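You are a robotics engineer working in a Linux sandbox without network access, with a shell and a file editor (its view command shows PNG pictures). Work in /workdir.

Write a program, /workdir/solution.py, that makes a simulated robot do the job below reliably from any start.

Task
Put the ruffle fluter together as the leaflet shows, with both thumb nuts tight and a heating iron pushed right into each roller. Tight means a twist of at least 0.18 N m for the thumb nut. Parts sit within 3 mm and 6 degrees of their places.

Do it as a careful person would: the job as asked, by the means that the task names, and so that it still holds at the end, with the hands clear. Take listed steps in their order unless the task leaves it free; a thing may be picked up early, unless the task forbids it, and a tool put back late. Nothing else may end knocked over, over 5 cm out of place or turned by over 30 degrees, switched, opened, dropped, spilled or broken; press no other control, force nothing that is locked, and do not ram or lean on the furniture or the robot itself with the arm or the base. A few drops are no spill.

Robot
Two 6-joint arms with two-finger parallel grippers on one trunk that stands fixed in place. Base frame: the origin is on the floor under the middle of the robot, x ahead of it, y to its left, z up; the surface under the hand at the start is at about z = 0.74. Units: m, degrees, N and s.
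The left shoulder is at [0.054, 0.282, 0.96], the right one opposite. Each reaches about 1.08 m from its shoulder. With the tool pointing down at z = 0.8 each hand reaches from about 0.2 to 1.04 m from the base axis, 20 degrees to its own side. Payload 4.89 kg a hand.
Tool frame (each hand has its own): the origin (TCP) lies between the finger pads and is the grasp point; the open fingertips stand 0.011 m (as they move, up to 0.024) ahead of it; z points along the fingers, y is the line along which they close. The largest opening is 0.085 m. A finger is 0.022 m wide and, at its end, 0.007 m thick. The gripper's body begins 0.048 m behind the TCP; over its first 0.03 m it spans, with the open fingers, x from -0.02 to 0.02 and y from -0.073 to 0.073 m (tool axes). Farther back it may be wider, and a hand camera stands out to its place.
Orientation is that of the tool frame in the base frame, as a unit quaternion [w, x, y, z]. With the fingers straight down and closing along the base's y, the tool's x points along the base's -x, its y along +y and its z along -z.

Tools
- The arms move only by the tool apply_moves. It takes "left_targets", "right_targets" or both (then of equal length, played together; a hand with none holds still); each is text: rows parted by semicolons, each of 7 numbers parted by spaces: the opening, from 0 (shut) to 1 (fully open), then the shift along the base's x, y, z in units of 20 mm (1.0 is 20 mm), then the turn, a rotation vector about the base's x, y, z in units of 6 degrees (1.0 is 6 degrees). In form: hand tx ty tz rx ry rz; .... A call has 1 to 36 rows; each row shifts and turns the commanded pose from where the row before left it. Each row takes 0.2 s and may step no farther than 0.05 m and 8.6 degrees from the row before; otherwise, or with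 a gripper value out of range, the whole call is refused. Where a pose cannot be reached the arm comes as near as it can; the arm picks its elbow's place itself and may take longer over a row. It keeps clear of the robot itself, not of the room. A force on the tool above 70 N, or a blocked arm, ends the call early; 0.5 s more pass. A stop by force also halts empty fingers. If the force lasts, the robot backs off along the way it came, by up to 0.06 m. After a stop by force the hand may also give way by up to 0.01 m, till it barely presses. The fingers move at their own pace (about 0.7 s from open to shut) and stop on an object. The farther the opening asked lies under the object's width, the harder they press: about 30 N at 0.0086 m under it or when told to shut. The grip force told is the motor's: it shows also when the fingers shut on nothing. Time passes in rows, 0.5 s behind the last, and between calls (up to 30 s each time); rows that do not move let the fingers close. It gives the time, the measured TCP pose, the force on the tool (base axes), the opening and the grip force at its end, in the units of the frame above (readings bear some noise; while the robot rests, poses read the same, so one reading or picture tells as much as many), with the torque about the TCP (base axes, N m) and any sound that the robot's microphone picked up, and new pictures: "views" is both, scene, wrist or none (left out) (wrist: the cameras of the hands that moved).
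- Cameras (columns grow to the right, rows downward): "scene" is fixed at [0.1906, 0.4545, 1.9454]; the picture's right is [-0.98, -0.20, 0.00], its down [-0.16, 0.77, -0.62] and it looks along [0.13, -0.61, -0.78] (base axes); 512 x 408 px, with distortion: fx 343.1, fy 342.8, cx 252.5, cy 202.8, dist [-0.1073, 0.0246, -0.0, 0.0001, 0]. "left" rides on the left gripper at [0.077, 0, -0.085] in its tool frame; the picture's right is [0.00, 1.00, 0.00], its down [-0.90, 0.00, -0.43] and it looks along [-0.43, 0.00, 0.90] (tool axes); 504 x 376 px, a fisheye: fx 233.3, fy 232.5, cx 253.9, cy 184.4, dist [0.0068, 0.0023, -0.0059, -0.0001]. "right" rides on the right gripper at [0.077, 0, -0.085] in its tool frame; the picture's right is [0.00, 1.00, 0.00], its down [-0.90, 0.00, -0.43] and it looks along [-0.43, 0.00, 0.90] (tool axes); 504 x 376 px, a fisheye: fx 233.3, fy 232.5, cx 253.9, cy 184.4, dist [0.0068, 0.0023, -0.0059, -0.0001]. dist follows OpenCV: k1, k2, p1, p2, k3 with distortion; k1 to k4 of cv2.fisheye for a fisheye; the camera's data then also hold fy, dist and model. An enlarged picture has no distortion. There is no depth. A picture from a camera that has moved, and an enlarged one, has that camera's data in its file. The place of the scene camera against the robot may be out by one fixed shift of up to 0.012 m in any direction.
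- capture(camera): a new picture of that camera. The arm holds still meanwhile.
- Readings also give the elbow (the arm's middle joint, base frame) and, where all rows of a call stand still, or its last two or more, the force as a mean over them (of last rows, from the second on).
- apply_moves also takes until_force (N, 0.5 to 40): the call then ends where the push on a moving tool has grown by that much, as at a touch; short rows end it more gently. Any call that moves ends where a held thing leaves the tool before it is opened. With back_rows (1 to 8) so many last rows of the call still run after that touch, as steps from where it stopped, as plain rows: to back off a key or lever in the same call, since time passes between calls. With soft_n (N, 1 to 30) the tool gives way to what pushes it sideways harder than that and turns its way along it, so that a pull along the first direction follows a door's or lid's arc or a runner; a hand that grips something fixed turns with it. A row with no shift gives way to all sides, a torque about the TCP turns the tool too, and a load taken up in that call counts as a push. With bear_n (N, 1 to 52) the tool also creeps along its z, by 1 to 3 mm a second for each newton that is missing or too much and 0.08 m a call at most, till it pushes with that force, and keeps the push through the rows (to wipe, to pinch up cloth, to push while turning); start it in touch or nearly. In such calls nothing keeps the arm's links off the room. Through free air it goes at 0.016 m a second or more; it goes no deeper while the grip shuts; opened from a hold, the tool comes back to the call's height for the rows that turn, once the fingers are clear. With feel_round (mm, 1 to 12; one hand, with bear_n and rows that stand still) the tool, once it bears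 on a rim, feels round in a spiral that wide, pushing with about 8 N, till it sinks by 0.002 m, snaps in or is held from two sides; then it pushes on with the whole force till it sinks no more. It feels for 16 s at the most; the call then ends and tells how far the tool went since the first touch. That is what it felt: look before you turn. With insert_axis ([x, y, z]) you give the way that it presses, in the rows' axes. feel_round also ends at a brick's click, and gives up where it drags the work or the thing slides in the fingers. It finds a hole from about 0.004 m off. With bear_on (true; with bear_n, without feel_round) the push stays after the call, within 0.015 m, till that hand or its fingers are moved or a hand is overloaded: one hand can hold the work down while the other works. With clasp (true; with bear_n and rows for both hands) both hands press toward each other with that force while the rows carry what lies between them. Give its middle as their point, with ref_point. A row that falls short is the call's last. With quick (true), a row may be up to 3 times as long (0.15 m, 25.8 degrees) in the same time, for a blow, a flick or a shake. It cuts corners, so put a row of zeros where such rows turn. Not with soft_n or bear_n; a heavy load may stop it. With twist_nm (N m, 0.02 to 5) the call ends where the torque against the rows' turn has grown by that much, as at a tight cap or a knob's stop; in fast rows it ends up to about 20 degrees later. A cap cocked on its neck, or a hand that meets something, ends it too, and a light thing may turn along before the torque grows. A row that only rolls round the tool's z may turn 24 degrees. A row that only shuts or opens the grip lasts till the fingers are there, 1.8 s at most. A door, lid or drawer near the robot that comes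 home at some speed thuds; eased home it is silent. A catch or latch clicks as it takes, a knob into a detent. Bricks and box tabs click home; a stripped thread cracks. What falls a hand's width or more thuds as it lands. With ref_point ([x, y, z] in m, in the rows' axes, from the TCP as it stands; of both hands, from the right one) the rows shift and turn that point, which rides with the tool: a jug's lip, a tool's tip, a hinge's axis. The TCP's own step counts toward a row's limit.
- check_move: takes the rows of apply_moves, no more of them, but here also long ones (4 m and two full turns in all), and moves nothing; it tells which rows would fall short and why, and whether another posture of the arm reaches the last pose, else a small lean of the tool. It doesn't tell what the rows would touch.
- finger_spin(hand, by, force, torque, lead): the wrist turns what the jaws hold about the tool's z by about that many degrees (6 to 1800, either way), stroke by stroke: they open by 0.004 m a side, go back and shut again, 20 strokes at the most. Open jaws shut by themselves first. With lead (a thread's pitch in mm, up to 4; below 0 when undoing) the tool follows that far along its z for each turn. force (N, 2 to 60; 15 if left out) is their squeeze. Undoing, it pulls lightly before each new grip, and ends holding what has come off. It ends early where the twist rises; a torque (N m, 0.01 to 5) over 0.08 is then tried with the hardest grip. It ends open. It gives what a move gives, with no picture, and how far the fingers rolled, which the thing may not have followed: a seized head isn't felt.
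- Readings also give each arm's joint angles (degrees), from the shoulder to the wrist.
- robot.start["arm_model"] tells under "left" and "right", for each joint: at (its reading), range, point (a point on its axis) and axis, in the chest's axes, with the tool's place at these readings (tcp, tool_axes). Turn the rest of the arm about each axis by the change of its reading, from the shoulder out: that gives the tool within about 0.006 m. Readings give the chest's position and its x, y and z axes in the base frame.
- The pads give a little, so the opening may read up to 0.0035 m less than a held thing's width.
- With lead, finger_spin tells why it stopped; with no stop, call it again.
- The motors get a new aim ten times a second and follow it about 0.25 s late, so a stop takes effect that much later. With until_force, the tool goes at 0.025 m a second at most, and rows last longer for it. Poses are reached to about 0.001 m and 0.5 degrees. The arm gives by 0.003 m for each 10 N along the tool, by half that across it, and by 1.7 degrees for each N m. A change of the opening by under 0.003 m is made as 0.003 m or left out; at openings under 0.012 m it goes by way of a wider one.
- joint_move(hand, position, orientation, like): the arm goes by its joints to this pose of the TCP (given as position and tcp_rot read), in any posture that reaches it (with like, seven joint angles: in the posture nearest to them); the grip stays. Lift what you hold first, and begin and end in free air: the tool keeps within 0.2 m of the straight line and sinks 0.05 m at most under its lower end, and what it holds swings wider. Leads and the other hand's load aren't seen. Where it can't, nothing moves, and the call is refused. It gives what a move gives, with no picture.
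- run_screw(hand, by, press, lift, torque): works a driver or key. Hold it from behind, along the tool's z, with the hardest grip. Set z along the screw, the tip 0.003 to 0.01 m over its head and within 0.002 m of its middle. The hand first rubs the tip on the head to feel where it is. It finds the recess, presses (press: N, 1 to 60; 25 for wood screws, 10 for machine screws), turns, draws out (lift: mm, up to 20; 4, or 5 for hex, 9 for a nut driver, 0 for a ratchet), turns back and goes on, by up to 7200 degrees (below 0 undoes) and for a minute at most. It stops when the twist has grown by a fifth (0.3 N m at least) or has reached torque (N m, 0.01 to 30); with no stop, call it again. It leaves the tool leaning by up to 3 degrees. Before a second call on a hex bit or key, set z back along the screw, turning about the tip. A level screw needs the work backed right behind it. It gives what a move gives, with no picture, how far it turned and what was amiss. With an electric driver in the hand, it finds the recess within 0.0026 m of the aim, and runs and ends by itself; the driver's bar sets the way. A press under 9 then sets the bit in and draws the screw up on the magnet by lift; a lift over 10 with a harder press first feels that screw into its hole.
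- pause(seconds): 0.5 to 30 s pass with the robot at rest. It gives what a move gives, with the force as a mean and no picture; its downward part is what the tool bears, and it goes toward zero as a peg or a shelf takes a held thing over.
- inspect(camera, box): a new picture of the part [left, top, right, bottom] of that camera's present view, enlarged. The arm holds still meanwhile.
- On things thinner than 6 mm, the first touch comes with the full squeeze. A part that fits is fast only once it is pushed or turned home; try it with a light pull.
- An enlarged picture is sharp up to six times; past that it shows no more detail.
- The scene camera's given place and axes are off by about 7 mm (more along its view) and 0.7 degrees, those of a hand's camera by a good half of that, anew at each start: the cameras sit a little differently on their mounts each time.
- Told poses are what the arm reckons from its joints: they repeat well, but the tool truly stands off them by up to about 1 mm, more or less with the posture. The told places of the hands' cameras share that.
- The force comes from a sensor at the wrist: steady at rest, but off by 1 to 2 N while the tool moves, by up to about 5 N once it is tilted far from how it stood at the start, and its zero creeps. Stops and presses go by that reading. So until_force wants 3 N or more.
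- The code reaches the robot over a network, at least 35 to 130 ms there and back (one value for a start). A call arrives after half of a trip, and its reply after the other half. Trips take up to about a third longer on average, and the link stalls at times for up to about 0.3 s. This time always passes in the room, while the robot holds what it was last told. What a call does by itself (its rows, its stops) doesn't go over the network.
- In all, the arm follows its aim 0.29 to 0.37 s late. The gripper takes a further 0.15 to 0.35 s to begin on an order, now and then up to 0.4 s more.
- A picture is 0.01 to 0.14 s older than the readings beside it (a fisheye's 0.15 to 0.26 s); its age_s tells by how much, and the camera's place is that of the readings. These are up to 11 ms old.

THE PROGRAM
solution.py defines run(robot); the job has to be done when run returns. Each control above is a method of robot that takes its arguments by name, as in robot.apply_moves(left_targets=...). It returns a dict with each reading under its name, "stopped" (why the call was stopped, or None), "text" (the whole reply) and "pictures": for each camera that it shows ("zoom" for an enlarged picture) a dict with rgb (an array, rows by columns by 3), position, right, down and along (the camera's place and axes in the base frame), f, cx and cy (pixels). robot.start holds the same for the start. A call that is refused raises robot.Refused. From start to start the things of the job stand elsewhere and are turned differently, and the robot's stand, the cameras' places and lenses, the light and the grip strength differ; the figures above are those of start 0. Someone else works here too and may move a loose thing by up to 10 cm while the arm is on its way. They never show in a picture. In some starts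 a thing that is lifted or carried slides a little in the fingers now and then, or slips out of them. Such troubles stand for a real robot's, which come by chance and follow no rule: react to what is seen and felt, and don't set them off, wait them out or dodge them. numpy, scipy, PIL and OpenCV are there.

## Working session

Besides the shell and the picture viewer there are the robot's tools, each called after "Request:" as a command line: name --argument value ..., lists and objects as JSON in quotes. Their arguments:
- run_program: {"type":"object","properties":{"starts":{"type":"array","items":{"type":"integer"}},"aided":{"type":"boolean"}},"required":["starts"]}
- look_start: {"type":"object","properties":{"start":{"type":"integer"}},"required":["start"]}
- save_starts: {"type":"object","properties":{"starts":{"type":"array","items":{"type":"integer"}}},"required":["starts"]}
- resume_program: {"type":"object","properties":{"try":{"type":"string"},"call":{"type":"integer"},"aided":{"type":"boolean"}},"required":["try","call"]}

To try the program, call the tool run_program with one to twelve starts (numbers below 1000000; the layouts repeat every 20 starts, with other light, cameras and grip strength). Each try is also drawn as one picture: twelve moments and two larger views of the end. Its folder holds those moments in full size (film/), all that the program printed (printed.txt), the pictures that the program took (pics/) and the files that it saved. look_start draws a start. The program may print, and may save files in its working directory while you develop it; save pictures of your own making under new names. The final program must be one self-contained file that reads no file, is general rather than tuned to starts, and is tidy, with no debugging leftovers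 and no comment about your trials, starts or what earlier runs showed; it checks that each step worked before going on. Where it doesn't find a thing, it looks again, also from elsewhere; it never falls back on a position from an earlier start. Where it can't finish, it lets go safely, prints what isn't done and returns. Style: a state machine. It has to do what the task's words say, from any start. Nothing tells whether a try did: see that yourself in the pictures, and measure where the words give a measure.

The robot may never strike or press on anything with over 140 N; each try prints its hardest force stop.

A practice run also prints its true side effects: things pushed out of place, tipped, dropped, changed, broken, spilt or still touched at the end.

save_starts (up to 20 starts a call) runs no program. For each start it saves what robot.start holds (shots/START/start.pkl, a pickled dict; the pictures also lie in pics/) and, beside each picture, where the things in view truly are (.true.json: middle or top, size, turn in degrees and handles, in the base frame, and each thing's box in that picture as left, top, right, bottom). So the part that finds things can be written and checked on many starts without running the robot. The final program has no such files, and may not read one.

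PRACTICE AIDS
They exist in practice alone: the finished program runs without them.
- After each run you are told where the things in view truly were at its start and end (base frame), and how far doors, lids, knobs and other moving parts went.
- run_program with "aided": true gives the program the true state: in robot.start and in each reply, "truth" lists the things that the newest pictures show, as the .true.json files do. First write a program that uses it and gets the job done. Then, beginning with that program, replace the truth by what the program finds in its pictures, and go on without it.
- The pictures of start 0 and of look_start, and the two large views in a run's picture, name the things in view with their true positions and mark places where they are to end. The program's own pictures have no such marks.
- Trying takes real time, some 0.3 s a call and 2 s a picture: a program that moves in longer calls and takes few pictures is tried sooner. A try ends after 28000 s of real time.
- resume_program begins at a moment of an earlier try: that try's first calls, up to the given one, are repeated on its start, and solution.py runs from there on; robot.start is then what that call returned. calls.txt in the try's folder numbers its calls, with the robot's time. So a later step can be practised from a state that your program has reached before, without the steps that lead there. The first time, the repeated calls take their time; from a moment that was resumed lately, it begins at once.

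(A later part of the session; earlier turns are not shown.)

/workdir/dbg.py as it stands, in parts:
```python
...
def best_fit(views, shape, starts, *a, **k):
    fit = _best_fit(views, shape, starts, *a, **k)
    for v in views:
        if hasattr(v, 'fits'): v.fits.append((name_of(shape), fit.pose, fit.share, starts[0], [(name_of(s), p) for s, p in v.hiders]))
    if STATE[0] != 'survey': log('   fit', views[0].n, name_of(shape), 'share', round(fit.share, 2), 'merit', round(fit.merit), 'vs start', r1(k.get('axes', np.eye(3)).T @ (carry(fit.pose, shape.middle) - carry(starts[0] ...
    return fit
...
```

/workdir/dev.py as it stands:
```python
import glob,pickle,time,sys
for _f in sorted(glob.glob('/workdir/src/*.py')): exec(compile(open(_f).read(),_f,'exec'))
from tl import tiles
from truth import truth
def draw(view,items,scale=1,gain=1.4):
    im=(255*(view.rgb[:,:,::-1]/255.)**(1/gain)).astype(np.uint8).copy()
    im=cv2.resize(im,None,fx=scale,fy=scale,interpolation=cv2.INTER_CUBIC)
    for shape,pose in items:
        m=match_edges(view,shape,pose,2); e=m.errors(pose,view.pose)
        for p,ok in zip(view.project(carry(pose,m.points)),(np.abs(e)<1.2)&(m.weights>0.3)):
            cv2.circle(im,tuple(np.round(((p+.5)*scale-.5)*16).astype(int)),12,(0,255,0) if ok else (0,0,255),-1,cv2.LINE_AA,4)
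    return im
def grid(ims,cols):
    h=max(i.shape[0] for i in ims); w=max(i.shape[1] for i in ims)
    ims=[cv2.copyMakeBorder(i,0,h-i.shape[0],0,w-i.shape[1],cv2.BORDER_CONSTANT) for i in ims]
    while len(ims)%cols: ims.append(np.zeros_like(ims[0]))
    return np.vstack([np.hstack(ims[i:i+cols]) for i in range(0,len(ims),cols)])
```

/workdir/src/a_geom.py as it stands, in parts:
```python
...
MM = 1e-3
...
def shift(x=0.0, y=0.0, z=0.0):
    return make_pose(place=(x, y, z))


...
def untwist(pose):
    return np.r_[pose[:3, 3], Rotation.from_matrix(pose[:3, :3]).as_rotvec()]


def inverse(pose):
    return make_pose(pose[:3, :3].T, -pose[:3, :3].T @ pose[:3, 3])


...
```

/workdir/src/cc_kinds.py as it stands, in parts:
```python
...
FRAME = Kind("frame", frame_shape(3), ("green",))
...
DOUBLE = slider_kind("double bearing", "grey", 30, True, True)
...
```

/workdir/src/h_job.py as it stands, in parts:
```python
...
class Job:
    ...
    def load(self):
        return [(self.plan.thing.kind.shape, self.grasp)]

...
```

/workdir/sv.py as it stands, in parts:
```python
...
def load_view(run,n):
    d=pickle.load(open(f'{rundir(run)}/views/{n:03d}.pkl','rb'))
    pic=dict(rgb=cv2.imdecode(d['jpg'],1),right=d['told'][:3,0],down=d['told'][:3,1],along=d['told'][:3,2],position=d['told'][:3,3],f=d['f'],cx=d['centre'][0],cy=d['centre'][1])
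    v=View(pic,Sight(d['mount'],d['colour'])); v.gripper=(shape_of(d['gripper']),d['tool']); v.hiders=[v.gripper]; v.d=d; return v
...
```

View /workdir/v/a.png

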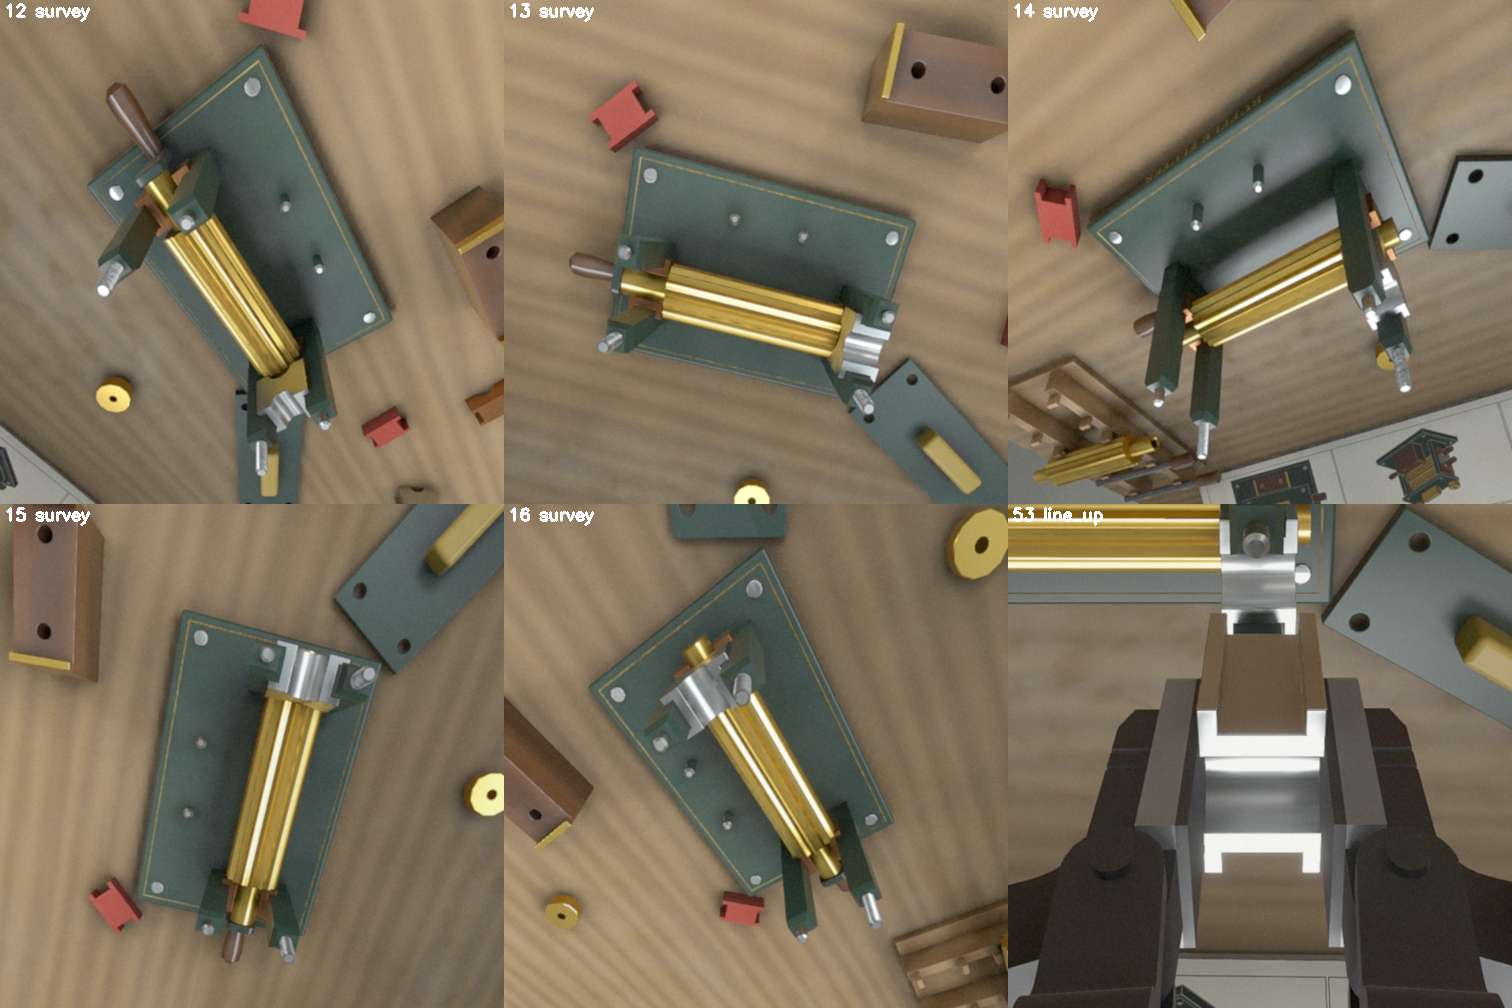

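```bash
cd /workdir && python3 - <<'E'
from sv import *
snap=pickle.load(open('runs/018_start0/snap/159.pkl','rb')); F=snap['frame'][1]
for ns in ((12,13,14,15,16),):
    V=[load_view('018_start0',n) for n in ns]
    for v in V: v.hiders=[v.gripper,(FRAME.shape,F)]
    fit=best_fit(V,DOUBLE.shape,[F@shift(-.058,0,z*MM) for z in range(50,110,2)],(1,1,2,4,4,4))
    v=untwist(inverse(F)@fit.pose); print(np.round(v[:3]/MM,1),np.round(np.degrees(v[3:]),1),fit.share)
for n in range(200,224):
    d=load_view('018_start0',n).d; print(n,d['call'],d['side'],np.round(d['tool'][:3,3],3),np.round(d['tool'][:3,2],2),[(f[0],round(f[2],2),np.round(f[1][:3,3],3).tolist()) for f in sorted(d['fits'],key=lambda f:-f[2])[:1]])
E
sed -n '915,930p' runs/018_start0/calls.txt; ls runs/018_start0/film
```

```text
[-58.    0.2  62.1] [ 0.1 -1.5 -0.2] 0.7280204892158508
200 685 right [0.593 0.074 0.876] [ 0.31 -0.57 -0.76] [('double bearing', 0.18, [0.626, 0.006, 0.767])]
201 689 left [0.878 0.08  0.884] [ 0.18 -0.04 -0.98] [('double bearing', 0.38, [0.868, 0.06, 0.76])]
202 692 left [0.814 0.095 0.877] [ 0.63 -0.16 -0.76] [('double bearing', 0.38, [0.868, 0.06, 0.76])]
203 695 left [0.597 0.042 0.885] [ 0.04 -0.43 -0.9 ] [('double bearing', 0.24, [0.576, 0.014, 0.767])]
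204 698 left [0.554 0.048 0.876] [ 0.6  -0.27 -0.76] [('double bearing', 0.24, [0.576, 0.014, 0.767])]
205 702 right [ 0.909 -0.171  0.892] [ 0.25 -0.35 -0.9 ] [('double bearing', 0.17, [0.913, -0.195, 0.751])]
206 705 right [ 0.869 -0.191  0.883] [ 0.64  0.07 -0.76] [('double bearing', 0.17, [0.913, -0.195, 0.751])]
207 708 right [0.708 0.153 0.876] [-0.08 -0.   -1.  ] [('double bearing', 0.12, [0.664, 0.158, 0.768])]
208 711 right [0.618 0.122 0.878] [ 0.54  0.36 -0.76] [('double bearing', 0.12, [0.664, 0.158, 0.768])]
209 714 right [ 0.607 -0.014  0.896] [-0.01 -0.18 -0.98] [('double bearing', 0.45, [0.625, 0.0, 0.762])]
210 717 right [0.611 0.053 0.888] [-0.04 -0.65 -0.76] [('double bearing', 0.45, [0.625, 0.0, 0.762])]
211 720 right [ 0.47  -0.209  0.888] [-0.07 -0.01 -1.  ] [('double bearing', 0.05, [0.431, -0.203, 0.768])]
212 723 right [ 0.373 -0.202  0.89 ] [ 0.61 -0.21 -0.77] [('double bearing', 0.05, [0.431, -0.203, 0.768])]
213 727 right [ 0.47  -0.363  1.059] [ 0.05 -0.08 -1.  ] [('heating iron', 0.54, [0.645, -0.519, 0.774])]
214 730 right [ 0.708 -0.366  1.059] [ 0.06 -0.08 -1.  ] [('plain roller', 0.66, [0.687, -0.319, 0.774])]
215 733 right [ 0.915 -0.376  1.056] [ 0.17 -0.02 -0.98] [('yoke', 0.42, [1.109, -0.241, 0.74])]
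216 736 right [ 0.889 -0.151  1.05 ] [ 0.27  0.04 -0.96] [('feed block', 0.68, [1.167, -0.215, 0.74])]
217 739 right [ 0.704 -0.13   1.059] [ 0.09 -0.05 -0.99] [('thumb nut', 0.69, [0.732, -0.038, 0.74])]
218 742 right [ 0.464 -0.131  1.059] [ 0.08 -0.05 -1.  ] [('heating iron', 0.85, [0.596, -0.117, 0.774])]
219 746 left [0.465 0.352 1.059] [ 0.08 -0.06 -1.  ] [('half bearing', 0.74, [0.491, 0.123, 0.756])]
220 749 left [0.706 0.352 1.059] [ 0.08 -0.06 -1.  ] [('double bearing', 0.71, [0.595, 0.299, 0.74])]
221 752 left [0.925 0.37  1.056] [ 0.13 -0.12 -0.98] [('heating iron', 0.54, [1.021, 0.458, 0.774])]
222 755 left [0.92  0.16  1.051] [ 0.15 -0.22 -0.96] [('double bearing', 0.57, [0.919, -0.04, 0.768])]
223 758 left [0.712 0.116 1.059] [ 0.05 -0.08 -1.  ] [('yoke', 0.94, [0.669, 0.087, 0.74])]
915 2084.8 s apply_moves
916 2085.9 s pause
917 2086.0 s inspect
918 2093.7 s apply_moves
919 2094.8 s pause
920 2094.9 s inspect
921 2098.2 s apply_moves
922 2099.3 s pause
923 2099.4 s inspect
924 2106.3 s apply_moves
925 2110.2 s apply_moves
926 2111.3 s pause
927 2111.4 s inspect
928 2113.7 s apply_moves
929 2114.9 s pause
930 2114.9 s inspect
00_376s.png
01_440s.png
02_551s.png
03_661s.png
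04_780s.png
05_912s.png
06_1163s.png
07_1360s.png
08_1612s.png
09_1906s.png
10_2228s.png
11_2584s.png
```

```bash
cd /workdir && stat -c '%y %n' runs/012_start*/tiles.pkl runs/013_start*/tiles.pkl | sort | cut -c12-19,36- | head -20; python3 - <<'E'
from sv import *
ims=[]
for r,c in(('016_start0',93),('018_start0',159),('018_start0',378),('018_start0',525)):
    g=pickle.load(open(f'runs/{r}/snap/{c}.pkl','rb'))['ground']
    im=np.zeros((200,250,3),np.uint8); im[g['free']]=(0,90,0); h=g['heights']; im[h>0]=np.stack([0*h,h*1000,100+h*600],-1)[h>0]
    ims.append(cv2.resize(im[::-1,::-1],None,fx=1.5,fy=1.5,interpolation=cv2.INTER_NEAREST))
cv2.imwrite('v/a.png',grid(ims,4))
E
```

```text
01:03:09 runs/012_start8/tiles.pkl
01:03:09 runs/012_start3/tiles.pkl
01:03:10 runs/012_start10/tiles.pkl
01:03:11 runs/012_start7/tiles.pkl
01:03:20 runs/012_start4/tiles.pkl
01:03:20 runs/012_start6/tiles.pkl
01:03:22 runs/012_start9/tiles.pkl
01:03:22 runs/012_start5/tiles.pkl
01:03:30 runs/012_start2/tiles.pkl
01:04:13 runs/013_start13/tiles.pkl
01:04:14 runs/013_start17/tiles.pkl
01:04:14 runs/013_start18/tiles.pkl
01:04:15 runs/013_start15/tiles.pkl
01:04:24 runs/013_start11/tiles.pkl
01:04:25 runs/013_start19/tiles.pkl
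01:04:26 runs/013_start14/tiles.pkl
01:04:26 runs/013_start12/tiles.pkl
01:04:35 runs/013_start16/tiles.pkl
```

View /workdir/v/a.png

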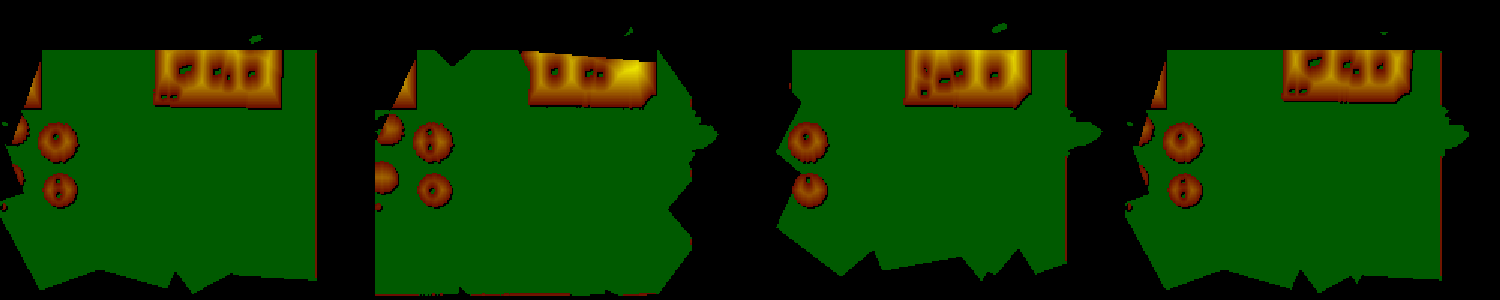

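```bash
cd /workdir && python3 - <<'E'
from sv import *
for n in range(54,112):
    d=load_view('018_start0',n).d
    f=[(f[0],round(f[2],2),np.round(f[1][:3,3],3).tolist()) for f in d['fits'] if 'roller' in f[0]]
    if f and n>70: print(n,f)
E
python3 sv.py 018_start0 74 75 -c 2
```

```text
71 [('plain roller', 0.37, [0.902, -0.075, 0.774]), ('plain roller', 0.62, [0.699, -0.333, 0.774])]
74 [('plain roller', 0.44, [0.685, -0.317, 0.789]), ('plain roller', 0.48, [0.685, -0.317, 0.789]), ('crank roller', 0.37, [0.685, -0.317, 0.789])]
75 [('plain roller', 0.44, [0.685, -0.317, 0.789]), ('plain roller', 0.48, [0.685, -0.317, 0.789]), ('crank roller', 0.37, [0.685, -0.317, 0.789])]
```

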